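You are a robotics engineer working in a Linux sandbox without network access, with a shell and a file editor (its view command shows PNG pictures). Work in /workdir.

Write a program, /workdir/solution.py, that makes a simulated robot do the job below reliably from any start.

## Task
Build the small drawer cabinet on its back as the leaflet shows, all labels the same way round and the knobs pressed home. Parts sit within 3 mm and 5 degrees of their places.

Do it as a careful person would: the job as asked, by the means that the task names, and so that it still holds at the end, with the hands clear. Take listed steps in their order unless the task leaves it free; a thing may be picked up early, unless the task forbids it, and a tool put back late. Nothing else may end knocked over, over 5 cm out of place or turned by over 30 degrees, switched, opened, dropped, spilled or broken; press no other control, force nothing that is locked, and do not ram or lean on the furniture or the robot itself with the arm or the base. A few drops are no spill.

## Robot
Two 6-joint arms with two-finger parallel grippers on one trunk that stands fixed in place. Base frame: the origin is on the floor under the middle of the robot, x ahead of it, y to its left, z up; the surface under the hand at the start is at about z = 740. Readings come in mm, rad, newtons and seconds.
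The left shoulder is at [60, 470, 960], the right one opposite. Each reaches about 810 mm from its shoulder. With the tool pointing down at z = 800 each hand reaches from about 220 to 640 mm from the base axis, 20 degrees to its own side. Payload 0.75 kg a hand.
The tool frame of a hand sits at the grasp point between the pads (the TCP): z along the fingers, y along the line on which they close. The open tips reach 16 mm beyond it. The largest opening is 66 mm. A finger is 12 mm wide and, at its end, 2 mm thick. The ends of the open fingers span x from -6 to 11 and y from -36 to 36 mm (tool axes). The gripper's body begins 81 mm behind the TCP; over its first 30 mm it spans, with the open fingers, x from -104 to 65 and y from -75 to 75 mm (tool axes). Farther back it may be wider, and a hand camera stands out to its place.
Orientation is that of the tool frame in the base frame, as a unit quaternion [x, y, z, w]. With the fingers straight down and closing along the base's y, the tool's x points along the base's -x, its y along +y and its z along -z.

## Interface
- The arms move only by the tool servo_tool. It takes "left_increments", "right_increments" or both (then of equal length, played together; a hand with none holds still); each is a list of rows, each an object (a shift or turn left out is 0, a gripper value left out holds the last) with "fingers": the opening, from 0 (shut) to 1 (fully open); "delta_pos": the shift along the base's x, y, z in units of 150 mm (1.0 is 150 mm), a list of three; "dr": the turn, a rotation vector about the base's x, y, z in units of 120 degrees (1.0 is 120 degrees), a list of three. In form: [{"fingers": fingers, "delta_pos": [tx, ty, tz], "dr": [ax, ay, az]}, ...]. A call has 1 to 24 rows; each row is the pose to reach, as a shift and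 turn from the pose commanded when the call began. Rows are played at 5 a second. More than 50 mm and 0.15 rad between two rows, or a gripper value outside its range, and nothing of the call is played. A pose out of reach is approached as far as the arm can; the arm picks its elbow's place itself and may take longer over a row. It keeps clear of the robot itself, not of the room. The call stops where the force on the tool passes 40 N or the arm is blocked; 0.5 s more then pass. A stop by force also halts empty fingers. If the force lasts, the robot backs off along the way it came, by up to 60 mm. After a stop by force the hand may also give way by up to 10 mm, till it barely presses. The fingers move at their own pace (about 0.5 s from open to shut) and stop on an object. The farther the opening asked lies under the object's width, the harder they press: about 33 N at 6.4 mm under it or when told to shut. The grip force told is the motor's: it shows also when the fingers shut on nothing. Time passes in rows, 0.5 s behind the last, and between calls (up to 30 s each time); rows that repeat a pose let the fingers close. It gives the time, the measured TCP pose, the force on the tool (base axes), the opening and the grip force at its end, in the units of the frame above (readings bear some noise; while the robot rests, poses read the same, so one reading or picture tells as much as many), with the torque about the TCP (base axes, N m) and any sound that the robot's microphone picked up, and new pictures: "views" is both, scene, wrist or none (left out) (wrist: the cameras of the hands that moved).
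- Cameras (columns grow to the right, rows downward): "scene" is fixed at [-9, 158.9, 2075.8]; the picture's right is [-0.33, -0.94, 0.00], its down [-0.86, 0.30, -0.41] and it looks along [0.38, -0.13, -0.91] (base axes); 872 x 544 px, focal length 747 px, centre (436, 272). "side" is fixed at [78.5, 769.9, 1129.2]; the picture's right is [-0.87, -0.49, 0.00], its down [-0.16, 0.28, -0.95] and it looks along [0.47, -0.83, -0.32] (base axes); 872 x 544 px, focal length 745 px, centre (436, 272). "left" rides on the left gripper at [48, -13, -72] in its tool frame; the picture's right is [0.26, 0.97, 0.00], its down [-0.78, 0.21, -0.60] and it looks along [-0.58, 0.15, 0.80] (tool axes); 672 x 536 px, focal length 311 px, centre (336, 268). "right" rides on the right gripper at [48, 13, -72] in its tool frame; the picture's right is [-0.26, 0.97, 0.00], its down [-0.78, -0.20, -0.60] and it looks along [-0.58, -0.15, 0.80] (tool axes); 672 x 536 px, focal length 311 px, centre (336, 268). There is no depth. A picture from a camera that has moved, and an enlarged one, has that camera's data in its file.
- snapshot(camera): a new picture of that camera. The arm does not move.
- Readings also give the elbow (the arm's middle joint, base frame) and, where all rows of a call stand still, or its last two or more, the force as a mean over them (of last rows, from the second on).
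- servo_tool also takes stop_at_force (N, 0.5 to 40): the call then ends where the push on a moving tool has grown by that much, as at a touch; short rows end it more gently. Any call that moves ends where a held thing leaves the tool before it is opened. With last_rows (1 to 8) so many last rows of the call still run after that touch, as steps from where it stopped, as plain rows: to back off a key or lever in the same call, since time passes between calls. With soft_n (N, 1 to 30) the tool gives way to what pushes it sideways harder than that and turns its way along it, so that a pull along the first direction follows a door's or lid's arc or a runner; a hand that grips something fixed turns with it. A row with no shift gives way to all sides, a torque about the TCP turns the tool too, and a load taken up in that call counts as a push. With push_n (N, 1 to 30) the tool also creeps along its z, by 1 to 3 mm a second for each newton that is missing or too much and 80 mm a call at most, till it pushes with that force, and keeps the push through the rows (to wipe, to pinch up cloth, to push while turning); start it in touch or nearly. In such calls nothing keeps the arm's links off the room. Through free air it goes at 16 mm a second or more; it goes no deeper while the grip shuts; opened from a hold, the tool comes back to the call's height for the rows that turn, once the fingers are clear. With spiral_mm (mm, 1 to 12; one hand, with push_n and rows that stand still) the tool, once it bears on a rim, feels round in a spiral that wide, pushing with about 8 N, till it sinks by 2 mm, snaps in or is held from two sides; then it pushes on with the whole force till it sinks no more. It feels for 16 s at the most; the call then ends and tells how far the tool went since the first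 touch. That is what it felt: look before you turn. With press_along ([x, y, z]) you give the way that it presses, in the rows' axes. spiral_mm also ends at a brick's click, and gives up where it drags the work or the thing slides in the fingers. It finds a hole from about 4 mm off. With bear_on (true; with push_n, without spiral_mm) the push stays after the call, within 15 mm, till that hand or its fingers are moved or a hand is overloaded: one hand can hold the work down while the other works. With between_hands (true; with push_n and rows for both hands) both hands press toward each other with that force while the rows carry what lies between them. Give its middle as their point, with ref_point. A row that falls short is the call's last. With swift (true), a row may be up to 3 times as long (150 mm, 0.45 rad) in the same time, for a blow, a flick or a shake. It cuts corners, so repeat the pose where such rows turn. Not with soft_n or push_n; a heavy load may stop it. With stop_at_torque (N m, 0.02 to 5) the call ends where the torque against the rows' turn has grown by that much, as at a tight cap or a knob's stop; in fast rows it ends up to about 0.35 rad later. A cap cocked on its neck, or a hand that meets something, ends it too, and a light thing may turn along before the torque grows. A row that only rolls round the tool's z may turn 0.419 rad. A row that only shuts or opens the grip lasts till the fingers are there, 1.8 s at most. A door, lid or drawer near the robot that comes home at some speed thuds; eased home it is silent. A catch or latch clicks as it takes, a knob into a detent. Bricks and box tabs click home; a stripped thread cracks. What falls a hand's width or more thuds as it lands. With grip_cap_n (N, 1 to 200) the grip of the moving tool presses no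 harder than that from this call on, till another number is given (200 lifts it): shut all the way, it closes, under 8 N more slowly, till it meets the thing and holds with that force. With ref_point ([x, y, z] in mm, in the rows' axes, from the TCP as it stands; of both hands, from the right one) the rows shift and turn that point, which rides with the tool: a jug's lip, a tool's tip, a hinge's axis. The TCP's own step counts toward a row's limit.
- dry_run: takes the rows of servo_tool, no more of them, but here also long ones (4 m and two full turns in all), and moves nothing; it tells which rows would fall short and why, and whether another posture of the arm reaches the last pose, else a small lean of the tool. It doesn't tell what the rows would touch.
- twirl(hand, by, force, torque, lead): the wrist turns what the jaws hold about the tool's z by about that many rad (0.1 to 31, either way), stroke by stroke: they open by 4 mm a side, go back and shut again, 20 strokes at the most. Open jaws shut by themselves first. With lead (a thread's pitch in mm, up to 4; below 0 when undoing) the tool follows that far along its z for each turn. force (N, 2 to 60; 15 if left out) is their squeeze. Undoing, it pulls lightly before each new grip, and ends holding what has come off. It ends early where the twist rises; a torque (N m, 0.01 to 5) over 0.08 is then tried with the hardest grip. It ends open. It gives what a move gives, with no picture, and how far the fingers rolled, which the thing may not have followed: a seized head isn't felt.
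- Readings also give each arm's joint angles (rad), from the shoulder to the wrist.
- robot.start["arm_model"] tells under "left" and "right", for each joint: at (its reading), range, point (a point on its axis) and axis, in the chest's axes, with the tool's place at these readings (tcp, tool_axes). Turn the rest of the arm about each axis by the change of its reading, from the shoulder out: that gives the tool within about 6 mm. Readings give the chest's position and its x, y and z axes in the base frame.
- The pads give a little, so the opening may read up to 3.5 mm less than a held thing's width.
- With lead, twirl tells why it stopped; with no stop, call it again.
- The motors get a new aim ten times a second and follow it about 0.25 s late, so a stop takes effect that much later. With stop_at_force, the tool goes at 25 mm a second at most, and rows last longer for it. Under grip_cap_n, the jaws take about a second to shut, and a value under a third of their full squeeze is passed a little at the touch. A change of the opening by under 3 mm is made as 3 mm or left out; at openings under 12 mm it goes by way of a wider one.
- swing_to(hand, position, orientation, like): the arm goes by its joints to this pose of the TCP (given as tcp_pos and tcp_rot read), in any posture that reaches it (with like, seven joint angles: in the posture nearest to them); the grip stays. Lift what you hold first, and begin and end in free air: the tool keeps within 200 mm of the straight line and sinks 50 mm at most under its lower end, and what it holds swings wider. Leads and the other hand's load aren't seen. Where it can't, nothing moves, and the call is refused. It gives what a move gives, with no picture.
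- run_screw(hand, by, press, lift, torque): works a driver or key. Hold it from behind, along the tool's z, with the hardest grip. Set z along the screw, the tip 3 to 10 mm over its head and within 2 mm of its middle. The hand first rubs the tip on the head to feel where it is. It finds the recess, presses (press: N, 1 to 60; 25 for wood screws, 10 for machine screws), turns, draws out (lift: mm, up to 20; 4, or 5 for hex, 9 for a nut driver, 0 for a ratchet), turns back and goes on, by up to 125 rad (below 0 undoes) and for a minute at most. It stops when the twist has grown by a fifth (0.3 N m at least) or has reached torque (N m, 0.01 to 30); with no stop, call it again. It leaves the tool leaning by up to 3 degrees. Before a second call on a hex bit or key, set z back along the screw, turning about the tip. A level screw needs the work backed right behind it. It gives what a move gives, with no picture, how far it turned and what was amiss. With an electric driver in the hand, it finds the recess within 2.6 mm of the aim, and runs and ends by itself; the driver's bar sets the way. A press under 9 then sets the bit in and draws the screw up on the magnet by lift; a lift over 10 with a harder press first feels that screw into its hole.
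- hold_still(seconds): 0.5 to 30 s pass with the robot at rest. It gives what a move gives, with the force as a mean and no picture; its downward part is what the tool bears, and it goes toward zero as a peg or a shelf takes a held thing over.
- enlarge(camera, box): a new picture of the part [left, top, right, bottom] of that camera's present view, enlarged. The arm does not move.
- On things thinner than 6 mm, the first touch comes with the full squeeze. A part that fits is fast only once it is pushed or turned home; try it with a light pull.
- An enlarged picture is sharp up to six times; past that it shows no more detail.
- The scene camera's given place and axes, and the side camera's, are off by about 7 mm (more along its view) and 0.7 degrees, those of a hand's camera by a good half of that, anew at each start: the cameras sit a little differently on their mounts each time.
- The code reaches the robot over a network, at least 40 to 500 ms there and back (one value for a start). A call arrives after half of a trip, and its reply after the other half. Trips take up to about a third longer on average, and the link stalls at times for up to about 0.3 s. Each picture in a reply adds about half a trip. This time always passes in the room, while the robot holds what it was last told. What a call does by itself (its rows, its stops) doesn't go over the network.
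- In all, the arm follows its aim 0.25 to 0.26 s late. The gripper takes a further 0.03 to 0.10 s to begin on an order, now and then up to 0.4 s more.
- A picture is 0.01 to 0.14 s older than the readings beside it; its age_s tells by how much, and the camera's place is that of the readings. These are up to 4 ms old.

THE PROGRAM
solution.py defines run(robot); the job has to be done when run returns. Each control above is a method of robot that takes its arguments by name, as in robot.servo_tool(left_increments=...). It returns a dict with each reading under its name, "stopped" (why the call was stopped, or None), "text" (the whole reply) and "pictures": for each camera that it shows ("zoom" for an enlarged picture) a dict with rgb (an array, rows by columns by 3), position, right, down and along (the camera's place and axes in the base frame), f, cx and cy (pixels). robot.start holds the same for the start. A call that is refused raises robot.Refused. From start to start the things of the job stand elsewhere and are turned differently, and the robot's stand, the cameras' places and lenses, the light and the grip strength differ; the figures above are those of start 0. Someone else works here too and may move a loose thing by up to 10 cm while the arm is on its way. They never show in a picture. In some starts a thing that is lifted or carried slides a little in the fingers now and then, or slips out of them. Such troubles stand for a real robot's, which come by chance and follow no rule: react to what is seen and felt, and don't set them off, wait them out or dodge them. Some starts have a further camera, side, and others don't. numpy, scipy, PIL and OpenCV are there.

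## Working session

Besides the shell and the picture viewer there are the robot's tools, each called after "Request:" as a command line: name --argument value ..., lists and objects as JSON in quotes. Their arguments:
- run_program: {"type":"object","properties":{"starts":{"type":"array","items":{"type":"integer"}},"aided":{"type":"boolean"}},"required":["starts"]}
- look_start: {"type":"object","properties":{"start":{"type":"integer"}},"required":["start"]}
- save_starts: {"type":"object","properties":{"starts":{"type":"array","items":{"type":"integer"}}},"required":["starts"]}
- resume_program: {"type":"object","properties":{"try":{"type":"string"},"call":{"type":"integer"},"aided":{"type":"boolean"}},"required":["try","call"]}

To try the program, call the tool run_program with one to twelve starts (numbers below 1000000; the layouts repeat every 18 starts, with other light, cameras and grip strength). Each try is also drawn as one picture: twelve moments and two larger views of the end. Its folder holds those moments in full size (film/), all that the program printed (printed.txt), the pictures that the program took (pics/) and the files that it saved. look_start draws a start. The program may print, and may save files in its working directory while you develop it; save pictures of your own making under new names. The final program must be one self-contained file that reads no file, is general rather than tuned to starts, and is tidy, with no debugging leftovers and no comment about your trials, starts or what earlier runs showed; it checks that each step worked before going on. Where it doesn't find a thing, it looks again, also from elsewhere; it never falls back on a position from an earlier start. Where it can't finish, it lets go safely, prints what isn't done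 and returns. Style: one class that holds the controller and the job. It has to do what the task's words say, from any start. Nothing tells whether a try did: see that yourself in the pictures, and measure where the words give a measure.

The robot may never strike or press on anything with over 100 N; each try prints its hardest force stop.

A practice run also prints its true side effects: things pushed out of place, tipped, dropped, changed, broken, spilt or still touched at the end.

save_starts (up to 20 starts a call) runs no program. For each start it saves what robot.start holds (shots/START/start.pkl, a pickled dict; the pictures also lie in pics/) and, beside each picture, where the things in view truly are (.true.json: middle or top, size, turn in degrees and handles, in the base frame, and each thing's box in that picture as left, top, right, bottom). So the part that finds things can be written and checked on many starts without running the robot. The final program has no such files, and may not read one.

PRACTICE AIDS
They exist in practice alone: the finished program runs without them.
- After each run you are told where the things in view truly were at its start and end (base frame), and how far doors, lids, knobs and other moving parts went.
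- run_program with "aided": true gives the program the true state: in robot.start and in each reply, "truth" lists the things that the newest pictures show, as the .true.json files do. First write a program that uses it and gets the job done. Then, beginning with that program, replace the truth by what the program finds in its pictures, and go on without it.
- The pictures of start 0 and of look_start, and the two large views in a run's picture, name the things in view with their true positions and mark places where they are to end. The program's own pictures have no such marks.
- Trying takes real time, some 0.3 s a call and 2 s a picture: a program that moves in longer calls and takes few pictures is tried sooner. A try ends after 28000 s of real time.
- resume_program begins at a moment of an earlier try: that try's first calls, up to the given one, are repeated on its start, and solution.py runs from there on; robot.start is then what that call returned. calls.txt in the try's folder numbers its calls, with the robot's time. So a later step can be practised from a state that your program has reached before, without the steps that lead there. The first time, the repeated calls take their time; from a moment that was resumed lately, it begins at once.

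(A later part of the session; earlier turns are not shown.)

```bash
cd /workdir && cat p/d_see.py
```

```text
    # ------------------------------------------------------------------------ pictures

    @staticmethod
    def camera_pose(picture):
        axes = np.column_stack([picture["right"], picture["down"], picture["along"]])
        return pose(spin(unspin(axes)), picture["position"])

    @staticmethod
    def lens(picture):
        return np.array([[picture["f"], 0, picture["cx"] - 0.5], [0, picture["f"], picture["cy"] - 0.5], [0, 0, 1]])

    @staticmethod
    def project(lens, camera, points):
        rays = apply(inv(camera), points) @ lens.T
        return rays[..., :2] / np.maximum(rays[..., 2:], 1.0)

    def shoot(self, arm, points=None):
        """A view from the arm's camera, enlarged around these points if any are given."""
        share = 1.0
        if points is not None:
            pixels = np.clip(self.project(arm.lens, arm.tool.local @ arm.mount, points), 0, arm.frame)
            share = max(((np.ptp(pixels, axis=0) + 30) / arm.frame).max(), 0.25)
        if share < 0.85:
            size = arm.frame * share
            corner = np.clip((pixels.min(0) + pixels.max(0) - size) / 2, 0, arm.frame - size)
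            box = np.r_[corner, corner + size].astype(int).tolist()
            picture = self.robot.enlarge(camera=arm.name, box=box)["pictures"]["zoom"]
        else:
            picture = self.robot.snapshot(camera=arm.name)["pictures"][arm.name]
        told = self.inverse(arm, self.camera_pose(picture) @ inv(arm.told_mount))
        arm.q = told + arm.offsets
        arm.tool.local = self.tool_at(arm, arm.q)
        lens = self.lens(picture)
        zoom = lens[0, 0] / arm.lens[0, 0]
        rgb = np.asarray(picture["rgb"], np.uint8)
        arms = [np.delete(self.arm_boxes(arm, arm.q), -4, 0), self.arm_boxes(self.other(arm), self.other(arm).q)]
        return self.node(arm.tool.local @ arm.mount, arm=arm, rgb=rgb, lens=lens, zoom=zoom, told=told,
                         hands={a.name: a.tool.local for a in self.arms},
                         smooth=cv2.GaussianBlur(rgb.astype(np.float32), (0, 0), 0.7),
                         screens=grown(np.concatenate(arms), 1.0))

    def look(self, arm, points, azimuths=range(0, 360, 30), elevations=(55, 70, 85), distances=(220, 280),
             cost=None, share=0.8):
        """Takes the hand's camera to where it sees most of these points, and returns its view."""
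        centre = (points.min(0) + points.max(0)) / 2
        azimuth, elevation, distance, roll = grid(azimuths, elevations, distances, range(0, 360, 20))
        cameras = (flat(*centre, azimuth) @ turn(Y, 90 - elevation) @ shift(z=distance)
                   @ turn(X, 180) @ turn(Z, roll) @ turn(X, -19))
        qs = self.angles(arm, cameras @ inv(arm.mount))
        pixels = self.project(arm.lens, cameras, points)
        framed = ((pixels > 12) & (pixels < arm.frame - 12)).all(-1)
        costs = (abs(qs - arm.q) * (1, 1, 1, 0.5, 0.5, 0.25)).sum(1) if cost is None else cost(qs, cameras)
        costs = costs + 3 * (1 - framed.mean(1)) - 0.5 * self.ease(arm, qs)
        options = np.nonzero((self.ease(arm, qs) > 0.05) & (framed.mean(1) >= share))[0]
        options = options[np.argsort(costs[options])][:1500]
        solid = [self.world(t) @ t.shape.solid for t in self.things]
        solid.append(self.arm_boxes(self.other(arm), self.other(arm).q))
        ranked = []
        for some in np.array_split(options, len(options) // 50 + 1):
            if len(ranked) >= 25 or not len(some):
                break
            for k in some[self.clearance(arm, qs[some]) > 20]:
                screens = np.concatenate(solid + [np.delete(self.arm_boxes(arm, qs[k]), -4, 0)])
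                seen = (framed[k] & ~hidden(at(cameras[k]), points, screens)).mean()
                if seen >= share:
                    ranked.append((costs[k] - 3 * seen, k))
        for _, k in sorted(ranked)[:3]:
            path = self.route(arm, qs[k])
            if path is not None:
                self.travel(arm, qs[k], path)
                return self.shoot(arm)
        return None

    # ------------------------------------------------------------------------ fitting edges

    def edge_samples(self, view, thing, screens, width):
        """Searches the picture across each visible bit of the thing's edges."""
        camera, shape, T = self.world(view), thing.shape, self.world(thing, view)
        shape = knob_outline(at(inv(T) @ camera)) if shape is KNOB else shape
        points = apply(T, shape.points)
        pixels = self.project(view.lens, camera, points)
        keep = np.nonzero(((pixels > 3) & (pixels < np.array(view.rgb.shape[1::-1]) - 4)).all(1))[0]
        keep = keep[~hidden(at(camera), points[keep], screens)]
        if not len(keep):
            return None
        points, pixels = points[keep], pixels[keep]
        along, bright = (self.project(view.lens, camera, points + 0.1 * d[keep] @ T[:3, :3].T) - pixels
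                         for d in (shape.along, shape.bright))
        along /= norm(along)[:, None] + 1e-12
        across = along[:, ::-1] * (1, -1)
        sign = np.sign((bright * across).sum(1))[:, None]
        steps = np.arange(-width - 1, width + 2)
        profile = 0
        for aside in (-1.5, 0, 1.5):
            line = (pixels[:, None] + steps[:, None] * across[:, None] + aside * along[:, None]).astype(np.float32)
            profile = profile + cv2.remap(view.smooth, line, None, cv2.INTER_LINEAR, borderMode=cv2.BORDER_REPLICATE)
        slope = (profile[:, 2:] - profile[:, :-2]) / 6
        slope = np.where(sign != 0, np.maximum(slope.mean(2) * sign, 0), np.sqrt((slope ** 2).mean(2)))
        before, after = np.roll(slope, 1, 1), np.roll(slope, -1, 1)
        peak = (slope >= before) & (slope > after) & (slope > 2.5)
        peak[:, [0, -1]] = False
        place = steps[1:-1] + peak * 0.5 * (before - after) / np.minimum(before - 2 * slope + after, -1e-6)
        index = np.arange(2 * width + 1)
        lower = np.maximum.accumulate(np.where(peak, index, -999), 1)
        upper = np.minimum.accumulate(np.where(peak, index, 999)[:, ::-1], 1)[:, ::-1]
        nearest = np.clip(np.where(index - lower <= upper - index, lower, upper), 0, 2 * width)
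        local = apply(inv(camera), points)
        pull = np.c_[across, -(across * local[:, :2]).sum(1) / local[:, 2]] * view.lens[0, 0] / local[:, 2:]
        return Record(view=view, thing=thing, index=keep, points=points, pull=pull @ camera[:3, :3].T,
                      place=np.take_along_axis(place, nearest, 1),
                      weight=np.take_along_axis(peak * slope / (slope + 10), nearest, 1))

    def fit(self, views, things, free, rounds=NEAR, hiding=None):
        """Moves the free nodes, given with their freedoms, until the things' edges match the views.

        Leaves in each thing the share of its visible edges that match, and returns the information matrix.
        """
        priors = [node.local for node, _ in free]
        sigma = np.concatenate([s for _, s in free])
        stiffness = np.diag(sigma ** -2.0)
        everything = {id(t): t for t in [*(self.things if hiding is None else hiding), *things]}.values()
        for thing in things:
            thing.match, thing.shown = 0.0, 0
        for width, guesses, spread, tolerances in rounds:
            found = []
            for view in views:
                screens = np.concatenate([self.world(t, view) @ t.shape.solid for t in everything] + [view.screens])
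                found += [s for s in (self.edge_samples(view, t, screens, width) for t in things) if s]
            if not found:
                return stiffness
            J = np.vstack([np.hstack([
                (self.rides_on(s.thing, node) - self.rides_on(s.view, node))
                * np.hstack([s.pull @ T[:3, :3], np.cross(s.points - at(T), s.pull) @ T[:3, :3]])
                for node, T in ((n, self.world(n, s.view)) for n, _ in free)]) for s in found])
            place, weight = np.vstack([s.place for s in found]), np.vstack([s.weight for s in found])
            prior = np.concatenate([untwist(inv(node.local) @ p) for (node, _), p in zip(free, priors)])
            x = self.random.normal(size=(guesses, len(sigma))) * sigma * spread * (np.arange(guesses) > 0)[:, None]
            for tolerance in tolerances + (None,):
                moved = x @ J.T
                cell = np.arange(len(J)), np.clip(np.rint(moved).astype(int) + width, 0, 2 * width)
                miss, strength = place[cell] - moved, weight[cell]
                if tolerance:
                    w = strength * np.maximum(0, 1 - (miss / tolerance) ** 2) ** 2 / (tolerance ** 2 / 4 + 0.25)
                    information = np.array([(J.T * row) @ J for row in w]) + stiffness
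                    x = x + np.linalg.solve(information, ((w * miss) @ J + (prior - x) @ stiffness)[..., None])[..., 0]
            agreement = strength * np.maximum(0, 1 - (miss / tolerances[-1]) ** 2)
            best = (agreement.sum(1) - 0.5 * (((x - prior) / sigma) ** 2).sum(1)).argmax()
            for (node, _), six in zip(free, x[best].reshape(-1, 6)):
                node.local = node.local @ twist(six)
        owners = np.concatenate([[id(s.thing)] * len(s.points) for s in found])
        for thing in things:
            hits = agreement[best][owners == id(thing)] > 0.1
            thing.match, thing.shown = hits.sum() / max(len(hits), 1), len(hits)
        return information[best]

    # ------------------------------------------------------------------------ searching

    def veiled(self, view, image, screens):
        """The image with what these boxes cover marked as unknown."""
        height, width = image.shape[:2]
        v, u = grid(np.arange(0, height, 4) + 1.5, np.arange(0, width, 4) + 1.5)
        camera = self.world(view)
        far = apply(camera, 900 * np.c_[u, v, np.ones(len(u))] @ np.linalg.inv(view.lens).T)
        mask = hidden(at(camera), far, screens).reshape(-(-height // 4), -1).repeat(4, 0).repeat(4, 1)
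        mask = cv2.dilate(mask[:height, :width].astype(np.uint8), np.ones((5, 5), np.uint8))
        return np.where(mask, np.nan, image).astype(np.float32)

    def brightness(self, view, blur):
        red = cv2.GaussianBlur(view.smooth[..., 0], (0, 0), blur * view.zoom)
        return self.veiled(view, 2.5 * np.log(red + 10), view.screens)

    @staticmethod
    def hues(view):
        red, green, blue = np.log(np.moveaxis(view.smooth, -1, 0) + 5)
        return np.dstack([red - green, blue - green, green])

    def tinted(self, views, name, things=(), blur=1.0):
        """For each view, where it shows this colour (0 to 1). What the robot or these things cover is unknown."""
        images = []
        for view in views:
            hues = self.hues(view) - view.arm.table_hue
            inside = [(np.minimum(hues - bounds[::2], bounds[1::2] - hues) / (0.06, 0.06, 0.15)).min(-1)
                      for bounds in np.array(TINTS[name], np.float32)]
            image = cv2.GaussianBlur(np.clip(np.max(inside, 0) + 0.5, 0, 1), (0, 0), blur)
            covers = [self.world(t, view) @ t.shape.hull for t in things]
            images.append(self.veiled(view, image, np.concatenate([view.screens] + covers)))
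        return images

    def share(self, views, images, points):
        """For each point, the images' mean value, drawn toward zero where few views show it."""
        poses = pose(place=points)
        values = np.array([self.lookup(view, image, poses, np.zeros((1, 3)))[:, 0] for view, image in zip(views, images)])
        return np.nansum(values, 0) / (np.isfinite(values).sum(0) + 0.5)

    def lookup(self, view, image, poses, points):
        """The image's values where the points of each pose appear."""
        if len(poses) > 8000:
            return np.vstack([self.lookup(view, image, poses[k:k + 8000], points) for k in range(0, len(poses), 8000)])
        cameras = (view.lens @ (inv(self.world(view)) @ poses)[:, :3]).astype(np.float32)
        rays = (cameras.reshape(-1, 4) @ np.c_[points, np.ones(len(points))].T.astype(np.float32))
        rays = rays.reshape(len(poses), 3, -1)
        depth = np.maximum(rays[:, 2], 1)
        return cv2.remap(image, rays[:, 0] / depth, rays[:, 1] / depth, cv2.INTER_NEAREST, borderValue=np.nan)

    def contrast(self, views, images, poses, pairs):
        """For each pose, how much brighter the first point of each pair is than the second (-1 to 1)."""
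        total = np.zeros(len(poses))
        for view, image in zip(views, images):
            values = self.lookup(view, image, poses, pairs.reshape(-1, 3))
            total += np.nansum(np.clip(values[:, ::2] - values[:, 1::2], -1, 1), 1)
        return total / len(pairs) / len(views)

    def climb(self, score, T, sigma, rounds=7, count=200):
        """Improves a pose by random steps that shrink."""
        for k in range(rounds):
            steps = self.random.normal(size=(count, 6)) * sigma * 0.7 ** k
            steps[0] = 0
            values = score(T @ twist(steps))
            T = T @ twist(steps[values.argmax()])
        return T, values.max()

    def peaks(self, score, poses, sigma, wanted, **options):
        """The best few distinct poses, improved, with their scores, best first."""
        values, found = score(poses), []
        for _ in range(wanted):
            best = poses[values.argmax()]
            values[(norm(at(poses) - at(best)) < 25) & (norm((poses - best)[:, :3, 0]) < 0.4)] = -np.inf
            found.append(self.climb(score, best, sigma, **options))
        return sorted(found, key=lambda f: -f[1])
```

```bash
cd /workdir && cat p/e_find.py
```

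```text
    # ------------------------------------------------------------------------ calibration

    def search_board(self, view):
        """Poses at which the board may lie in this view, best first."""
        pairs = [((x, s * 92, 12), (x, s * 107, 12)) for x in range(-80, 81, 16) for s in (-1, 1)]
        for y, s in zip(*grid(range(-80, 81, 20), (-1, 1))):
            pairs += [((s * 106, y, 12), (s * 119, y, 12)), ((s * 84, y, 12), (s * GROOVE_X, y, 12))]
        pairs, images = np.array(pairs, float), [self.brightness(view, 2.5)]
        x, y, angle = grid(range(250, 680, 8), range(-280, 220, 8), range(0, 180, 6))
        found = self.peaks(lambda poses: self.contrast([view], images, poses, pairs),
                           flat(x, y, TABLE, angle), freedom(6, 0.04, 8), 4)
        return [T for T, _ in found]

    @staticmethod
    def weights(information):
        spread = 0.25 * np.linalg.inv(information) + np.diag(freedom(0.3, 0.0012) ** 2)
        return np.linalg.inv(np.linalg.cholesky(spread))

    def sight_fingertips(self, arm, views):
        """Measures the camera's pose against the open fingers, the only things that stay dark in all views."""
        view = self.node(arm.mount, lens=arm.lens, rgb=views[0].rgb, screens=NO_BOXES,
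                         smooth=np.percentile([v.smooth for v in views], 80, axis=0).astype(np.float32))
        tips = self.node(np.eye(4), shape=FINGERTIPS)
        information = self.fit([view], [tips], [(view, freedom(4, 0.008, 8))], WIDE)
        if tips.match > 0.6:
            arm.tips_sighting = Record(seen=view.local, weights=self.weights(information))
            if self.solve_calibration() is None:
                arm.tips_sighting = None

    def sight_board(self, arm, view, guesses, rounds):
        """Measures the camera's pose against the board, as one more fact for the calibration."""
        best, kept = None, self.board.local
        for T in guesses:
            self.board.local = T
            camera = view.local
            information = self.fit([view], [self.board], [(view, freedom(8, 0.03))], rounds)
            if self.board.match > 0.6 and self.board.shown > 150 and (best is None or self.board.match > best[0]):
                best = self.board.match, T, inv(T) @ view.local, information
            view.local = camera
        self.board.local = kept
        if best is None:
            return False
        _, T, seen, information = best
        if not self.sightings:
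            self.board.local = flat(*at(T)[:2], TABLE, heading(T[:3, 0]))
        elif T[:3, 0] @ kept[:3, 0] < 0:
            seen = turn(Z, 180) @ seen
        self.sightings.append(Record(arm=arm, told=view.told, seen=seen, weights=self.weights(information)))
        if self.solve_calibration() is None:
            self.sightings.pop()
            return False
        return True

    def solve_calibration(self):
        """Finds each arm's joint offsets, camera mount and base, and the board, from all sightings."""
        sigma = np.tile(np.r_[OFFSET_SPREAD, freedom(2.5, 0.005, 5), freedom(2, 0.004, 3, 0.006)], 2)
        board = self.board.local

        def unpack(x, arm):
            offsets, mount, base = (x[3:] * sigma).reshape(2, 3, 6)[int(arm is self.right)]
            about = pose(place=arm.shoulder)
            return offsets, arm.told_mount @ twist(mount), about @ twist(base) @ inv(about)

        def misfit(x):
            out = [x[3:]]
            for arm in self.arms:
                own = [s for s in self.sightings if s.arm is arm]
                if own:
                    offsets, mount, base = unpack(x, arm)
                    cameras = base @ self.forward(arm, np.array([s.told for s in own]) + offsets) @ mount
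                    seen = board @ flat(x[0], x[1], 0, x[2]) @ np.array([s.seen for s in own])
                    out += [s.weights @ e for s, e in zip(own, untwist(inv(seen) @ cameras))]
                    if arm.tips_sighting:
                        out.append(arm.tips_sighting.weights @ untwist(inv(arm.tips_sighting.seen) @ mount))
            return np.concatenate(out)

        x = least_squares(misfit, np.zeros(39), max_nfev=30).x
        if abs(misfit(x)).max() > 6:
            return None
        self.board.local = board @ flat(x[0], x[1], 0, x[2])
        for arm in self.arms:
            told, aim = arm.q - arm.offsets, arm.aim - arm.offsets
            arm.offsets, arm.mount, arm.base = unpack(x, arm)
            arm.q, arm.aim = told + arm.offsets, aim + arm.offsets
            arm.tool.local = self.tool_at(arm, arm.q)
        return misfit(x)

    def calibrate(self):
        """The arms are degrees off their readings: each looks at the board from many postures."""
        self.board = self.add_thing("board", BOARD, flat(450, -40, TABLE, 0))
        for arm in self.arms:
            self.park(self.other(arm))
            tried, seen = [], 0
            while seen < 8 and len(tried) < 16:
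                points = apply(self.board.local @ shift(z=1), BOARD.points[::8])
                if tried:
                    def cost(qs, cameras):
                        return -3 * norm((qs[:, None] - np.array(tried)) * (2, 1.5, 1, 1, 1, 0.5)).min(1)
                    view = self.look(arm, points, elevations=(45, 60, 75, 88), distances=(220, 270, 330),
                                     cost=cost, share=0.6)
                else:
                    view = self.look(arm, points, elevations=(65, 75), distances=(330,), share=0.6)
                tried.append(arm.q)
                if view and (seen and self.sight_board(arm, view, [self.board.local], WIDE)
                             or self.sight_board(arm, view, self.search_board(view), WIDE)):
                    seen += 1
                    self.album.append(view)
            if seen < 4:
                raise Setback(f"the {arm.name} camera does not find the board")
            self.sight_fingertips(arm, [view for view in self.album if view.arm is arm])
        for view in self.album:
            q = view.told + view.arm.offsets
            view.local = self.tool_at(view.arm, q) @ view.arm.mount
            view.screens[:len(view.screens) // 2] = grown(np.delete(self.arm_boxes(view.arm, q, FULL_OPENING), -4, 0), 1.0)
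        for arm in self.arms:
            self.learn_table_colour(arm, [view for view in self.album if view.arm is arm])

    # ------------------------------------------------------------------------ finding things

    def look_round(self, arm, spots, views, extent=(90, 90, 50)):
        """Adds views of these patches of the table, each from a place not used yet."""
        self.park(self.other(arm))
        for x, y in spots:
            centre = np.array([x, y, self.floor(np.array([(x, y, 0)]))[0] + extent[2]])

            def cost(qs, cameras):
                near = sum(np.maximum(1 - norm(at(cameras) - at(view.local)) / 130, 0) for view in views)
                ways = (at(cameras) - centre) / norm(at(cameras) - centre)[:, None]
                return 0.3 * abs(qs - arm.q).sum(1) + 3 * near - 2 * ways[:, 2]
            patch = centre + np.transpose(grid((-1, 0, 1), (-1, 0, 1), 0)) * extent
            view = self.look(arm, patch, elevations=(50, 62, 75, 88), distances=(260, 310), cost=cost, share=0.65)
            views += [view] if view else []
        return views

    def find_rack(self, views):
        """Finds the rack by the bright top edges of its panels, and tells the panels apart by their marks."""
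        pairs = [((x, y, 98), (x, y + s * 11, 98)) for x, y, s in zip(*grid(range(-80, 81, 20), RACK_SLOTS, (-1, 1)))]
        pairs += [((s * 83, y, 98), (s * 103, y, 98)) for y in RACK_SLOTS for s in (-1, 1)] * 2
        pairs, images = np.array(pairs, float), [self.brightness(view, 2.0) for view in views]
        x, y, angle = grid(range(330, 620, 12), range(80, 420, 5), range(-40, 41, 4))
        found = self.peaks(lambda poses: self.contrast(views, images, poses, pairs),
                           flat(x, y, TABLE, angle), freedom(4, 0.03, 4, 0.001), 3)
        images, wanted = [self.brightness(view, 0.3) for view in views], [SIDE] * 2 + [PLAIN] * 3 + [SLOTTED, UPRIGHT]
        for T, _ in found:
            rack = self.node(T)
            slots = [self.node(shift(y=y, z=RACK_FLOOR), rack, shape=PLAIN) for y in RACK_SLOTS]
            self.fit(views, slots, [(rack, freedom(8, 0.02, 3, 0.005))] + [(v, freedom(1, 0.003)) for v in views[1:]])
            table = []
            for slot in slots:
                options = {}
                for shape, angle in (PLAIN, 0), (SLOTTED, 0), (UPRIGHT, 0), (SIDE, 0), (SIDE, 180):
                    panel = self.node(self.world(slot) @ turn(Z, angle), shape=shape)
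                    self.fit(views, [panel], [(panel, np.array([3, 0.7, 0.7, 0.01, 0.002, 0.005]))],
                             hiding=self.things + [s for s in slots if s is not slot])
                    panel.score = 2 * panel.match + self.contrast(views, images, panel.local[None], shape.marks)[0]
                    options.setdefault(shape.kind, []).append(panel)
                table.append([max(options[shape.kind], key=lambda p: p.score) for shape in wanted])
            rows, columns = linear_sum_assignment([[-panel.score for panel in row] for row in table])
            panels = [table[r][c] for r, c in zip(rows, columns)]
            if min(panel.match for panel in panels) > 0.6:
                self.rack = self.add_thing("rack", RACK, rack.local)
                for panel in panels:
                    self.add_thing(panel.shape.kind, panel.shape, panel.local)
                return True
        return False

    def learn_table_colour(self, arm, views):
        """Round the board, the table is the least red of what the camera sees."""
        around = apply(self.board.local, BOARD.points[:200] * (1.12, 1.12, 0))
        hues = np.concatenate([self.lookup(view, self.hues(view), np.eye(4)[None], around)[0]
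                               [~hidden(at(view.local), around, view.screens)] for view in views])
        hues = hues[np.isfinite(hues).all(1) & hues.any(1)]
        arm.table_hue = np.median(hues[hues[:, 0] < np.percentile(hues[:, 0], 15) + 0.1], 0)

    @staticmethod
    def rim_pairs(half_x, half_y, inset, outset):
        """Pairs of points just inside and outside the edges of a level rectangle."""
        pairs = []
        for (along, a), (across, b) in ((X, half_x), (Y, half_y)), ((Y, half_y), (X, half_x)):
            for k, s in zip(*grid(np.linspace(-a, a, 4 * int(a ** 0.35) + 3)[1::2], (-1, 1))):
                pairs.append((k * along + s * max(b - inset, 0) * across, k * along + s * (b + outset) * across))
        return np.array(pairs)

    def try_drawer(self, shape, T, views, paint, table, others):
        """Fits a drawer to the views from this pose on, and scores how well its edges and colours agree."""
        trial = self.node(T, shape=shape, score=0.0)
        self.fit(views, [trial], [(trial, freedom(4, 0.04))], hiding=others)
        hits = shown = 0
        for view, painted, bare in zip(views, paint, table):
            own = self.node(trial.local, shape=shape)
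            self.fit([view], [own], [(own, freedom(1.5, 0.005))], FINE, others)
            hits, shown = hits + own.match * own.shown, shown + own.shown
            for points, image in (shape.painted, 2 * painted - 1), (shape.bare, -painted - bare):
                seen = ~hidden(at(view.local), apply(own.local, points), own.local @ shape.solid)
                trial.score += 2 * np.nansum(self.lookup(view, image, own.local[None], points)[0, seen])
        trial.match, trial.shown, trial.score = hits / max(shown, 1), shown, trial.score + hits - 0.55 * shown
        return trial

    def drawer_tops(self, size, height):
        """Where a face of this size may be on top of a drawer this high: ranges of z, x and y, and how it may be tilted."""
        x0, x1, y0, y1 = LOOSE_AREA
        regions = [(TABLE + height + np.array([0, TRAY_TOP]), np.arange(x0, x1, 5.0), np.arange(y0, y1, 5.0), np.eye(4)[None])]
        if len(self.done) >= len(CARCASS):
            way, lean = grid(range(0, 360, 45), (20, 40, 60) if min(size) > 3 else ())
            x, y = at(self.board.local)[:2, None] + np.arange(-140, 141, 5.0)
            regions.append((TABLE + CARCASS_TOP + np.linspace(0, height, 9), x, y,
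                            np.concatenate([np.eye(4)[None], turn(Z, way) @ turn(Y, lean) @ turn(Z, -way)])))
        return regions

    def find_drawer(self, shape, colour, views):
        """Finds the face of the coloured front that is on top, then the way of lying that agrees best."""
        a, others, found = shape.size[0] / 2, self.things, []
        paint, table = (self.tinted(views, name, self.loose("drawer", "rack")) for name in (colour, "table"))
        taken = np.concatenate([ROBOT_BODY] + [self.world(t) @ t.shape.hull for t in others if t.shape.kind == "drawer"])
        for size, height, faces in [((a, 23.5), 88, [shift(z=88)]),
                                    ((a, 3), 47, [shift(0, s * 23.5, 85) @ turn(X, -90 * s) for s in (-1, 1)]),
                                    ((3, 23.5), 2 * a, [shift(s * a, 0, 85) @ turn(Y, 90 * s) for s in (-1, 1)])]:
            faces, pairs = [face @ turn(Z, angle) for face in faces for angle in (0, 180)], self.rim_pairs(*size, 5, 9)
            for zs, xs, ys, tilts in self.drawer_tops(size, height):
                z, x, y = grid(zs, xs, ys)
                votes = self.share(views, paint, np.c_[x, y, z])
                for leaflet in self.loose("leaflet"):
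                    behind, aside, _ = apply(inv(leaflet.local), np.c_[x, y, z]).T
                    votes[(behind > -15) & (abs(aside) < 260)] = 0
                best = np.argsort(-cv2.blur(votes.reshape(-1, len(ys)), (5, 5)), None)[:max(800 // len(tilts), 80)]
                poses = shift(x, y, z)[best, None, None] @ tilts[:, None] @ turn(Z, np.arange(0, 180, 10))
                peaks = self.peaks(lambda some: self.contrast(views, paint, some, pairs), poses.reshape(-1, 4, 4),
                                   freedom(7, 0.06, 4), 3)
                found += [(score, T, faces) for T, score in peaks if gap(T @ shift(z=-3) @ SPECK[None], taken)[0] > 0]
        top = max((score for score, _, _ in found), default=0)
        trials = [(self.try_drawer(shape, T @ inv(face), views, paint, table, others), face, faces)
                  for score, T, faces in sorted(found, key=lambda f: -f[0])[:4] for face in faces if score >= 0.6 * top]
        if not trials:
            return None
        best, face, faces = max(trials, key=lambda t: t[0].score)
        best, second, *_ = sorted((self.try_drawer(shape, best.local @ face @ inv(f), views, paint, table, others)
                                   for f in faces), key=lambda t: -t.score)
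        best.lead = best.score - second.score
        return best

    def find_tray(self, views):
        images = self.tinted(views, "tray", self.things, 2.0)
        pairs = self.rim_pairs(150, 125, 8, 10) + TRAY_TOP * Z
        x, y, angle = grid(range(360, 620, 10), range(-440, -200, 10), range(-15, 16, 5))
        (T, _), = self.peaks(lambda poses: self.contrast(views, images, poses, pairs), flat(x, y, TABLE, angle),
                             freedom(6, 0.03, 0.01, 1e-5), 1)
        tray = self.node(T, shape=TRAY)
        self.fit(views, [tray], [(tray, freedom(5, 0.02, 0.5, 0.001))])
        return tray

    def find_leaflet(self, views):
        images = self.tinted(views, "paper", self.things, 2.0)
        pairs = [((0, y, 8), (0, y, -10)) for y in range(-200, 201, 25)]
        pairs += [((0, s * 202, z), (0, s * 222, z)) for z in range(10, 200, 20) for s in (-1, 1)]
        pairs = apply(turn(Y, 30), np.reshape(pairs, (-1, 3)))
        x, y, angle = grid(range(520, 800, 8), range(-160, 200, 10), range(-24, 25, 4))
        (T, _), = self.peaks(lambda poses: self.contrast(views, images, poses, pairs.reshape(-1, 2, 3)),
                             flat(x, y, TABLE, angle), freedom(6, 0.03, 0.01, 1e-5), 1)
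        leaflet = self.node(T @ turn(Y, 30), shape=LEAFLET)
        self.fit(views, [leaflet], [(leaflet, freedom(4, 0.01))])
        return leaflet

    def find_table_edge(self, views):
        """The x of the table's front edge."""
        xs, ys = np.arange(130.0, 400, 4), np.arange(-300.0, 300, 20)
        images = self.tinted(views, "table", self.things)
        shares = self.share(views, images, np.transpose(grid(xs, ys, TABLE))).reshape(len(xs), -1).mean(1)
        return xs[np.convolve(shares, np.repeat([1, -1], 5), "valid").argmax() + 5] - 2

    def floor(self, places):
        """The height of what a thing would rest on at these places."""
        heights = np.full(len(places), TABLE)
        for thing, top in (self.tray, TRAY_TOP), (self.board, CARCASS_TOP if self.done else BOARD_TOP):
            if thing:
                heights[(abs(apply(inv(thing.local), places)[:, :2]) < thing.shape.size[:2] / 2).all(1)] = TABLE + top
        return heights

    def paleness(self, view, knob=None):
        """An image in which bare wood stands out from what it lies on; known things but this knob are veiled."""
        hues = self.hues(view) - view.arm.table_hue
        others = [t for t in self.things if t.shape is not TRAY and t is not knob]
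        covers = [self.world(t, view) @ t.shape.hull for t in others]
        image = self.veiled(view, hues[..., 2] + 2 * np.minimum(hues[..., 0], 0.3), np.concatenate([view.screens] + covers))
        if len(self.done) < len(CARCASS + CELLS):
            return image
        on_fronts = np.isnan(self.veiled(view, hues[..., 0], self.board.local @ FRONTS))
        return np.where(on_fronts, self.tinted([view], "knob", [t for t in others if t.shape is KNOB])[0], image)

    def knob_likeness(self, view, image, centre):
        """A function that tells for poses near this place how well a knob's outline agrees with the image, or None."""
        across, eye = np.transpose(grid(np.arange(-21, 22, 1.2), np.arange(-21, 22, 1.2))), at(view.local)
        across = across[norm(across) < 21]
        points = centre + across @ np.linalg.svd((centre - eye)[None])[2][1:]
        values = self.lookup(view, image, np.eye(4)[None], points)[0]
        shown = np.isfinite(values)
        if shown[norm(across) < 12].mean() < 0.9 or shown.mean() < 0.65:
            return None
        rays, values = points[shown] - eye, values[shown] - values[shown].mean()
        low, high, radius = KNOB_SLICES.T.astype(np.float32)[..., None, None]

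        def likeness(poses):
            x, y, z = np.moveaxis(apply(inv(poses), eye), -1, 0).astype(np.float32)
            a, b, c = np.moveaxis(rays @ poses[:, :3, :3], -1, 0).astype(np.float32)
            level = a * a + b * b + 1e-3
            nearest = z - c * (x * a + y * b) / level
            beyond = np.maximum(np.maximum(low - nearest, nearest - high), 0)
            away = np.sqrt((x * b - y * a) ** 2 / level + beyond ** 2 * (level / (c * c + 1e-3)))
            mask = np.clip((radius - away)[4 * int(tilt(poses[0]) < 8):].max(0) / 1.2 + 0.5, 0, 1)
            return mask @ values / (norm(mask - mask.mean(1, keepdims=True)) * np.hypot(norm(values), 2.5) + 1e-6)
        return likeness

    def fit_knob(self, views, images, T):
        """Slides and swivels a knob to fit the view that shows it best. Tells its pose, and its likeness in up to three."""
        standing, centre = tilt(T) < 8, apply(T, 16 * Z)[0]
        rest, ways, fits = shift(*-centre) @ T, np.array([at(view.local) - centre for view in views]), []
        x, y, angle = grid(range(-6, 7, 3), range(-6, 7, 3), [0] if standing else range(0, 360, 30))
        for k in np.argsort(norm(ways) ** 4 / ways[:, 2] ** 3):
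            likeness = len(fits) < 3 and self.knob_likeness(views[k], images[k], centre)
            if likeness:
                guesses = fits[0][0] @ shift(x, y)[angle == 0] if fits else shift(*centre) @ flat(x, y, 0, angle)
                fits.append(self.peaks(lambda poses: likeness(poses @ rest), guesses,
                                       freedom(2, 0 if standing else 0.2, 0, 0), 1 if standing or fits else 2, count=40)[0])
        if not fits:
            return T, 0.0
        return fits[0][0] @ rest, sum(score for _, score in fits) / (len(fits) + 0.1 * (len(views) > len(fits) == 1))

    def fit_knob_tilt(self, views, T):
        """A lying knob may be propped on an edge: tells the pose that fits all these views best, and its likeness."""
        centre = apply(T, 18 * Z)[0]
        tests = [test for test in (self.knob_likeness(view, self.paleness(view), centre) for view in views) if test]
        x, y, angle = grid(range(-6, 7, 3), range(-6, 7, 3), range(0, 360, 30))
        best = T, 0.0
        for floor in np.unique(self.floor(centre + CUBE * 6)) if tests else []:
            for rest in knob_resting(np.array([73, 90, 105, 120, 135, 180])):
                found, likeness = self.peaks(lambda poses: np.mean([test(poses @ rest) for test in tests], 0),
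                                             flat(centre[0] + x, centre[1] + y, floor, angle), freedom(2, 0.2, 0, 0), 2, count=40)[0]
                best = max(best, (found @ rest, likeness), key=lambda fit: fit[1])
        return best

    def find_standing_knobs(self, views):
        """Poses of the knobs that stand in the tray's holes, or loosely in the drawers'."""
        images = [self.paleness(view) for view in views]
        homes = [place.ways[0].home for place in self.unfilled(HOLES) if not self.unfilled(CELLS)]
        holes = list(apply(self.tray.local, TRAY_HOLES - 6 * Z)) + [at(self.board.local @ home) for home in homes]
        found = [self.fit_knob(views, images, shift(*hole)) for hole in holes]
        return [T for (T, likeness), hole in zip(found, holes)
                if likeness > 0.5 and (hole[2] < TABLE + 50 or likeness > 0.7 and norm(at(T) - hole) < 2.5)]

    def find_lying_knobs(self, views):
        """Poses at which knobs seem to lie, likeliest first."""
        images = [self.paleness(view) for view in views]
        places = np.transpose(grid(np.arange(*LOOSE_AREA[:2], 4.0), np.arange(*LOOSE_AREA[2:], 4.0), 0))
        places[:, 2] = self.floor(places) + 8
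        ways, votes, shown = apply(turn(Z, np.arange(0, 360, 45)), X)[:, 0], 0, 0
        for view, image in zip(views, images):
            values = self.lookup(view, image, pose(place=places), np.vstack([3 * ways[::2], 21 * ways]))
            rise = values[:, :4].min(1) - np.sort(np.nan_to_num(values[:, 4:], nan=0), 1)[:, -3]
            votes, shown = votes + np.clip(np.nan_to_num(rise), 0, 0.6), shown + np.isfinite(rise)
        votes, found = votes / (shown + 0.7), []
        while len(found) < 8 and votes.max() > 0.15:
            place = places[votes.argmax()]
            found.append(self.fit_knob(views, images, shift(*place - 8 * Z) @ KNOB_LYING))
            votes[norm(places[:, :2] - place[:2]) < 28] = 0
        return [T for T, likeness in sorted(found, key=lambda f: -f[1]) if likeness > 0.55]
```

```bash
cd /workdir && cat p/f_hand.py
```

```text
    # ------------------------------------------------------------------------ taking hold

    def access(self, arm, thing, grips, poses=None, gone=(), more=NO_BOXES):
        """For each grip, the arm's ease and the hand's room in taking the thing up, where it is or at these poses."""
        tools = grips.takes
        starts = (self.world(thing) if poses is None else poses[:, None]) @ tools
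        back, others = shift(z=-APPROACH), np.concatenate([self.obstacles(skip=[thing, *gone]), more])
        qs = self.angles(arm, np.array([starts, starts @ back, shift(z=0 if thing is self.board else 40) @ starts]))
        ease, hand = self.ease_along(arm, np.moveaxis(qs, 0, -2)), self.hand_boxes(grips.opening)
        own = np.minimum(gap(tools[:, None] @ (PALM if thing is self.board else hand), thing.shape.solid),
                         gap((tools @ back)[:, None] @ self.hand_boxes(FULL_OPENING), thing.shape.hull) - 2)
        room = np.where(ease > 0, own, 0)
        for boxes_of in (lambda some: self.arm_boxes(arm, qs[0][some], grips.opening),
                         lambda some: (starts[some] @ shift(z=-25))[:, None] @ hand,
                         lambda some: grown(self.arm_boxes(arm, qs[1][some], FULL_OPENING), 2)):
            some = room > 1.5
            if some.any():
                room[some] = np.minimum(room[some], gap(boxes_of(some), others, 8.0))
        return np.where(room > 1.5, ease, -1), room

    def plan_grip(self, arm, thing, grips, ways, costs=0.0):
        """The best grip for taking the thing through one of these lists of poses, or None."""
        ease, room = np.ones((2, 1)) if thing is arm.held else self.access(arm, thing, grips)
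        usable, others = np.nonzero(ease > 0)[0], self.obstacles(skip=[thing])
        if not len(usable) or not len(ways):
            return None

        def postures(ways, grip_poses):
            tools = ways @ grip_poses
            return self.angles(arm, np.concatenate([tools, tools[..., -1:, :, :] @ shift(z=-RETREAT)], -3))
        ways = np.asarray(ways)
        ease = np.minimum(ease[usable], np.transpose([self.ease_along(arm, postures(ways, T)) for T in grips.holds[usable]]))
        merit = (np.where(ease > 0, 2 * np.minimum(ease, 0.6) + 0.3 * ease, -np.inf) - np.reshape(costs, (-1, 1))
                 + 0.1 * room[usable] - grips.cost[usable])
        best = Record(merit=-np.inf)
        for batch in np.array_split(np.argsort(-merit, None), merit.size // 40 + 1)[:150]:
            w, g = np.unravel_index(batch, merit.shape)
            if merit[w[0], g[0]] <= best.merit:
                break
            qs = postures(ways[w], grips.holds[usable[g], None])
            hands = np.concatenate([self.arm_boxes(arm, qs[:, :-1], grips.width), self.arm_boxes(arm, qs[:, -2:], grips.opening)], 1)
            room = gap(hands.reshape(len(w), -1, 4, 4), others, 8.0)
            values = np.where(room > 1.5, merit[w, g] + 0.1 * (room - 8), -np.inf)
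            k = values.argmax()
            if values[k] > best.merit:
                best = Record(**vars(grips), arm=arm, thing=thing, hold=grips.holds[usable[g[k]]],
                              take=grips.takes[usable[g[k]]], way=w[k], merit=values[k], ease=ease[w[k], g[k]])
        return best if best.merit > -np.inf else None

    @staticmethod
    def as_held(arm):
        """The one grip that the hand has on its load."""
        T = inv(arm.held.local)[None]
        return Record(holds=T, takes=T, cost=np.zeros(1), width=arm.grip.width, opening=arm.grip.opening)

    @staticmethod
    def best_of(plans):
        return max((plan for plan in plans if plan), key=lambda plan: plan.merit, default=None)

    def refit(self, view, thing):
        """Corrects a loose thing's pose from a near view. Tells whether it is there."""
        before = thing.local
        if thing.shape is KNOB:
            thing.local, thing.match = self.fit_knob([view], [self.paleness(view, thing)], before)
        else:
            for rounds, mm in (NEAR, 3), (WIDE, 6):
                thing.local = before
                self.fit([view], [thing], [(thing, freedom(mm, mm / 300, 2, 0.005))], rounds)
                if thing.match >= 0.75:
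                    break
        if thing.match < 0.6:
            thing.local = before
        return thing.match >= 0.6

    def take(self, grip):
        arm, thing = grip.arm, grip.thing
        arm.fingers = FULL_OPENING
        self.travel(arm, self.angles(arm, self.world(thing) @ grip.take @ shift(z=-APPROACH)))
        if not self.refit(self.shoot(arm), thing):
            raise Setback(f"the {thing.name} is not where it was")
        T = self.world(thing) @ grip.take
        near = T @ shift(z=-grip.near)
        self.glide(arm, near, fingers=grip.opening)
        self.settle(arm, near, tolerance=grip.tolerance)
        self.glide(arm, shift(z=-grip.sink) @ T, stride=4, free=False)
        if norm(at(arm.tool.local) - at(T)) > 4 + grip.sink:
            raise Setback(f"the fingers do not get round the {thing.name}")
        miss = twist(untwist(inv(arm.tool.local) @ T) * (1, 0, 1, 0, 1, 0))
        arm.grip = grip
        self.set_fingers(arm, 0)
        if not self.grips_it(arm):
            raise Setback(f"the fingers missed the {thing.name}")
        arm.held, thing.parent, thing.local = thing, arm.tool, miss @ inv(grip.hold)

    @staticmethod
    def grips_it(arm):
        return max(arm.grip.width - 4.5, 1.5) < arm.opening < arm.grip.width + 3

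    def carry(self, arm, *poses, **options):
        """Moves the held thing along straight lines through these poses."""
        return self.glide(arm, *(T @ inv(arm.held.local) for T in poses), **options)

    def displace(self, arm, vector, **options):
        """Shifts the tool by this much, or as far as the arm reaches."""
        poses = pose(place=np.linspace(0, vector, 9)) @ arm.tool.local
        ease = self.ease(arm, self.angles(arm, poses))
        reached = np.cumprod(ease > min(ease[0] - 0.02, -0.1)).sum()
        self.glide(arm, poses[reached - 1], **options)

    def lift(self, arm, height, **options):
        self.displace(arm, height * Z, **options)

    def draw_back(self, arm, **options):
        self.displace(arm, -RETREAT * arm.tool.local[:3, 2], **options)

    def let_go(self, arm, parent=None):
        self.attach(arm.held, parent)
        arm.held = None
        self.set_fingers(arm, arm.grip.opening - 1)
        self.draw_back(arm)

    def bring(self, arm, T):
        """Carries the held thing through free air to this pose, arriving from above."""
        goals = self.angles(arm, shift(z=np.array([15, 8, 0])) @ T @ inv(arm.held.local))
        self.travel(arm, next((q for q in goals if self.ease(arm, q) > 0), goals[-1]))
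        self.carry(arm, T, stride=3)

    # ------------------------------------------------------------------------ measuring at the cabinet

    def cabinet(self):
        return [t for t in self.things if self.rides_on(t, self.board) and t.shape is not KNOB]

    def find_cabinet(self, view):
        """Corrects the board's pose from a view, as that hand's camera has it."""
        before = self.board.local
        for rounds, mm in (NEAR, 3), (WIDE, 10):
            self.board.local = before
            self.fit([view], self.cabinet(), [(self.board, freedom(mm, mm / 300, 1, 0.002))], rounds)
            if sum(t.shown * (t.match - 0.6) for t in self.cabinet()) >= 0:
                return
        self.board.local = before
        raise Setback("the cabinet is not where it was")

    def views_of(self, arm, points, count, **options):
        """Views of these points from directions that differ, each placed against the cabinet, and their close-ups."""
        centre, views, close_ups = points.mean(0), [], []

        def cost(qs, cameras):
            ways = (at(cameras) - centre) / norm(at(cameras) - centre)[:, None]
            alike = [ways @ (at(v.local) - centre) / norm(at(v.local) - centre) for v in views]
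            return 0.2 * abs(qs - arm.q).sum(1) + 6 * np.max(alike + [np.full(len(qs), 0.6)], 0)
        for _ in range(count):
            view = self.look(arm, points, azimuths=range(0, 360, 20), cost=cost, **options)
            if view:
                views.append(view)
                close_ups.append(self.shoot(arm, points))
                self.attach(close_ups[-1], view)
                self.fit([view], self.cabinet(), [(view, freedom(3, 0.008))])
        return views, close_ups

    def fit_held(self, views, thing):
        """Corrects the held thing's pose in the fingers, where it may have slid."""
        before, trials = thing.local, []
        for rounds, free in (NEAR, freedom(2, 0.012)), (WIDE, np.array([6, 1, 6, 0.015, 0.08, 0.015])):
            thing.local = before
            self.fit(views, [thing], [(thing, free)], rounds)
            trials.append((thing.match, thing.local))
            if thing.match > 0.85:
                break
        thing.match, thing.local = max(trials, key=lambda trial: trial[0])

    def watch(self, arm, place, way):
        """Measures the held part against the cabinet, and tells the frame that its way counts from."""
        thing, view = arm.held, self.shoot(arm)
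        self.find_cabinet(view)
        if thing.shape is KNOB:
            return self.watch_knob(arm, view, self.named(place.drawer))
        if thing.shape.kind == "drawer":
            self.fit_held([view], thing)
        else:
            self.watch_panel(arm, view, self.board.local @ way.home @ shift(z=9 if thing.shape is SIDE else 89))
        return self.board.local

    def watch_panel(self, arm, view, target):
        """A hand's own camera sees a thin part edge on, so the other hand's camera helps."""
        thing = arm.held
        rim = np.array([(x, y, 0) for x in np.linspace(-1, 1, 7) for y in (-1, 1)]) * (thing.shape.size / 2 + 1.5)
        points = np.concatenate([apply(self.world(thing), np.concatenate([rim, rim + Z * 40])), apply(target, rim)])
        views, close_ups = self.views_of(self.other(arm), points, 2, elevations=(20, 30, 40, 50),
                                         distances=(200, 240, 290), share=0.4)
        self.fit_held(views or [view], thing)
        self.fit(views + close_ups, [thing] + self.cabinet(),
                 [(thing, freedom(2, 0.008))] + [(v, freedom(1, 0.003)) for v in views], FINE)

    def watch_knob(self, arm, view, drawer):
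        """Close-ups from both hands' cameras, each placed against the drawer's label and hole, tell where the peg is."""
        knob, front = arm.held, self.node(np.eye(4), drawer, shape=FRONT)
        own = self.shoot(arm, np.vstack([apply(self.world(front), FRONT.points), corners(KNOB, self.world(knob))]))
        self.fit([view, own], [drawer, front], [(drawer, freedom(1.5, 0.005, 1.5, 0.003))], WIDE)
        points = np.vstack([apply(self.world(knob), CUBE * (7, 7, 4) + 4 * Z), apply(self.world(front), FRONT.points[::12] + Z)])
        _, close_ups = self.views_of(self.other(arm), points, 2, elevations=(25, 35, 45), distances=(150, 190, 240), share=0.6)
        for close_up in close_ups:
            self.fit([close_up], [drawer, front], [(close_up, freedom(1.5, 0.004))], WIDE)
        before, trials = knob.local, []
        for roll in 0, 15, -15, 30, -30, 45, -45:
            knob.local = before @ shift(z=19) @ turn(Y, roll) @ shift(z=-19)
            self.fit([own] + close_ups, [knob], [(knob, freedom(2.5, 0.05))], WIDE)
            trials.append((knob.match * knob.shown, knob.local))
            if knob.match > 0.75:
                break
        knob.local = max(trials, key=lambda trial: trial[0])[1]
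        self.fit([own] + close_ups, [knob, front], [(node, freedom(1, 0.003)) for node in [drawer] + close_ups]
                 + [(knob, freedom(1, 0.02))])
        return self.world(drawer) @ inv(drawer.home)

    def misplacement(self, views, thing):
        """Measures a part in the cabinet, and tells how far its corners are from its place."""
        thing.local = thing.home
        self.fit(views, [thing], [(thing, np.array([1.5, 1, 3, 0.004, 0.02, 0.006]))])
        if thing.match < 0.5:
            return np.inf
        return norm(corners(thing.shape, thing.local) - corners(thing.shape, thing.home))[1::2].max()

    def inspect(self, arm, thing):
        """Tells whether a part that was let go sits in its place. In doubt it looks from two more sides."""
        arm.fingers = FULL_OPENING
        self.lift(arm, 40)
        view = self.shoot(arm)
        self.fit([view], [t for t in self.cabinet() if t is not thing], [(view, freedom(3, 0.008))])
        if self.misplacement([view], thing) > 2.5:
            thing.local = thing.home
            top = corners(thing.shape, self.world(thing), (1, 1, 1.05))[1::2]
            views, close_ups = self.views_of(arm, top, 2, elevations=(35, 45, 55), distances=(200, 250), share=0.7)
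            if self.misplacement(views + close_ups, thing) > 3.5:
                return False
        thing.local = thing.home
        return True

    # ------------------------------------------------------------------------ fitting parts in

    def lower_onto(self, arm, T):
        """Comes down the last bit through free air, exactly over this pose."""
        T = shift(z=-6) @ T
        self.carry(arm, T, stride=3)
        self.settle(arm, T @ inv(arm.held.local), height=3)

    def lead_in(self, arm, place, way, board):
        """Leads the held part in, corner first. Tells whether it went down all the way."""
        thing, poses, corner = arm.held, board @ way.poses, way.corner
        forces = place.steps[:, 5:] * (*np.sign(corner[:2]), -1) @ (board @ way.home)[:3, :3].T
        aims = self.loaded(arm, poses @ inv(thing.local), apply(poses, corner)[:, 0], forces)
        self.lower_onto(arm, poses[0])
        for T, aim, leeway in zip(poses[1:], aims[1:], place.leeway[1:]):
            self.glide(arm, aim, stride=4 if norm(at(T) - at(self.world(thing))) > 30 else 2, free=False)
            if (apply(self.world(thing), corner) - apply(T, corner))[0, 2] > leeway:
                return False
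        miss = at(self.world(thing)) - at(poses[-1])
        return miss[2] < 4.5 and (thing.shape is not KNOB or norm(miss[:2]) < 7)

    def latch_in(self, arm, way, board):
        """Swings the held panel into its housings and lowers it. Tells whether it went down all the way."""
        poses = board @ way.poses
        self.lower_onto(arm, poses[0])
        for stage, stride in (poses[1:2], 3), (poses[2:5], 2), (poses[5:-1], 0.5), (poses[-1:], 4):
            self.carry(arm, *stage, stride=stride, free=False)
            if (at(self.world(arm.held)) - at(stage[-1]))[2] > 5:
                return False
        return True

    def insert(self, arm, place, chosen_way):
        """Puts the held part into its place. Each try is measured anew, and takes a way that suits the grip as it is."""
        thing, self.snapped = arm.held, False
        costs = place.costs + 0.7 * (np.arange(len(place.ways)) != chosen_way)
        for attempt in range(6):
            ways = self.board.local @ np.array([way.poses for way in place.ways])
            plan = self.plan_grip(arm, thing, self.as_held(arm), ways, costs)
            chosen_way = plan.way if plan else chosen_way
            way, costs[chosen_way] = place.ways[chosen_way], costs[chosen_way] + 0.3
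            self.bring(arm, ways[chosen_way, 0])
            measured = self.watch(arm, place, way)
            if thing.match < 0.5 or self.ease_along(arm, self.angles(arm, measured @ way.poses @ inv(thing.local))) < -0.12:
                continue
            board = measured @ shift(*self.random.normal(size=2) * 0.4 * max(attempt - 1, 0))
            self.lift(arm, 8, stride=3)
            if self.latch_in(arm, way, board) if "panel" in thing.name else self.lead_in(arm, place, way, board):
                break
            self.lift(arm, (at(board @ way.poses[0]) - at(self.world(thing)))[2], stride=4, free=False)
        else:
            raise Setback(f"the {thing.name} does not go in")
        self.let_go(arm, self.board)
        thing.local = thing.home = inv(self.board.local) @ measured @ way.home
        if not (self.press_home if thing.shape is KNOB else self.inspect)(arm, thing):
            self.attach(thing, None)
            raise Setback(f"the {thing.name} does not sit in its place")

    def push(self, arm, point, force, T):
        """With the tool at this pose, presses down on the point with this force."""
        self.glide(arm, self.loaded(arm, T, point, -force * Z), stride=2 if force < 3 else 3, free=False)

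    def poise(self, arm, point):
        """Brings the shut fingertips over the point, posed so that pressing bends the wrist least. Tells that pose."""
        way, lean, roll = grid(range(0, 360, 30), (0, 5, 10, 15, 22, 30, 40), range(0, 360, 20))
        tools = flat(*point, way) @ turn(Y, lean) @ turn(Z, roll) @ turn(X, 180) @ shift(-2.5, 0, -TIP)
        qs = self.angles(arm, shift(z=np.array([[3], [25]])) @ tools)
        bend = abs(self.angles(arm, self.loaded(arm, tools, point, -5 * Z)) - self.angles(arm, tools)).sum(1)
        ease = self.ease_along(arm, np.moveaxis(qs, 0, -2))
        costs = np.where(ease > 0, lean / 50 + 5 * bend + 0.05 * abs(qs[0] - arm.q).sum(1) - 2 * np.minimum(ease, 0.3), np.inf)
        T, arm.fingers = tools[costs.argmin()], 0
        self.travel(arm, qs[1, costs.argmin()])
        self.glide(arm, shift(z=9) @ T, stride=3)
        self.settle(arm, shift(z=9) @ T, TIP * Z[None], height=2.5)
        return T

    def press_home(self, arm, knob):
        """Presses ever harder on the knob's head until it snaps in. Tells whether it sits in its hole."""
        for _ in range(3):
            point = apply(self.world(knob), 24 * Z)[0]
            T = self.poise(arm, point)
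            try:
                for force in 2, 8, 13, 18, 22, 26, 30, 34:
                    self.push(arm, point, force, T)
                    if self.snapped or norm(at(T) - at(arm.tool.local)) > 7:
                        break
            except Setback as setback:
                print(f"In pressing a knob, {setback}.")
            self.glide(arm, shift(z=12) @ arm.tool.local, stride=5, free=False)
            self.lift(arm, 30)
            if self.snapped or not self.inspect(arm, knob):
                return self.snapped
        print("A knob sits in its hole, but was not heard to snap in.")
        return True
```

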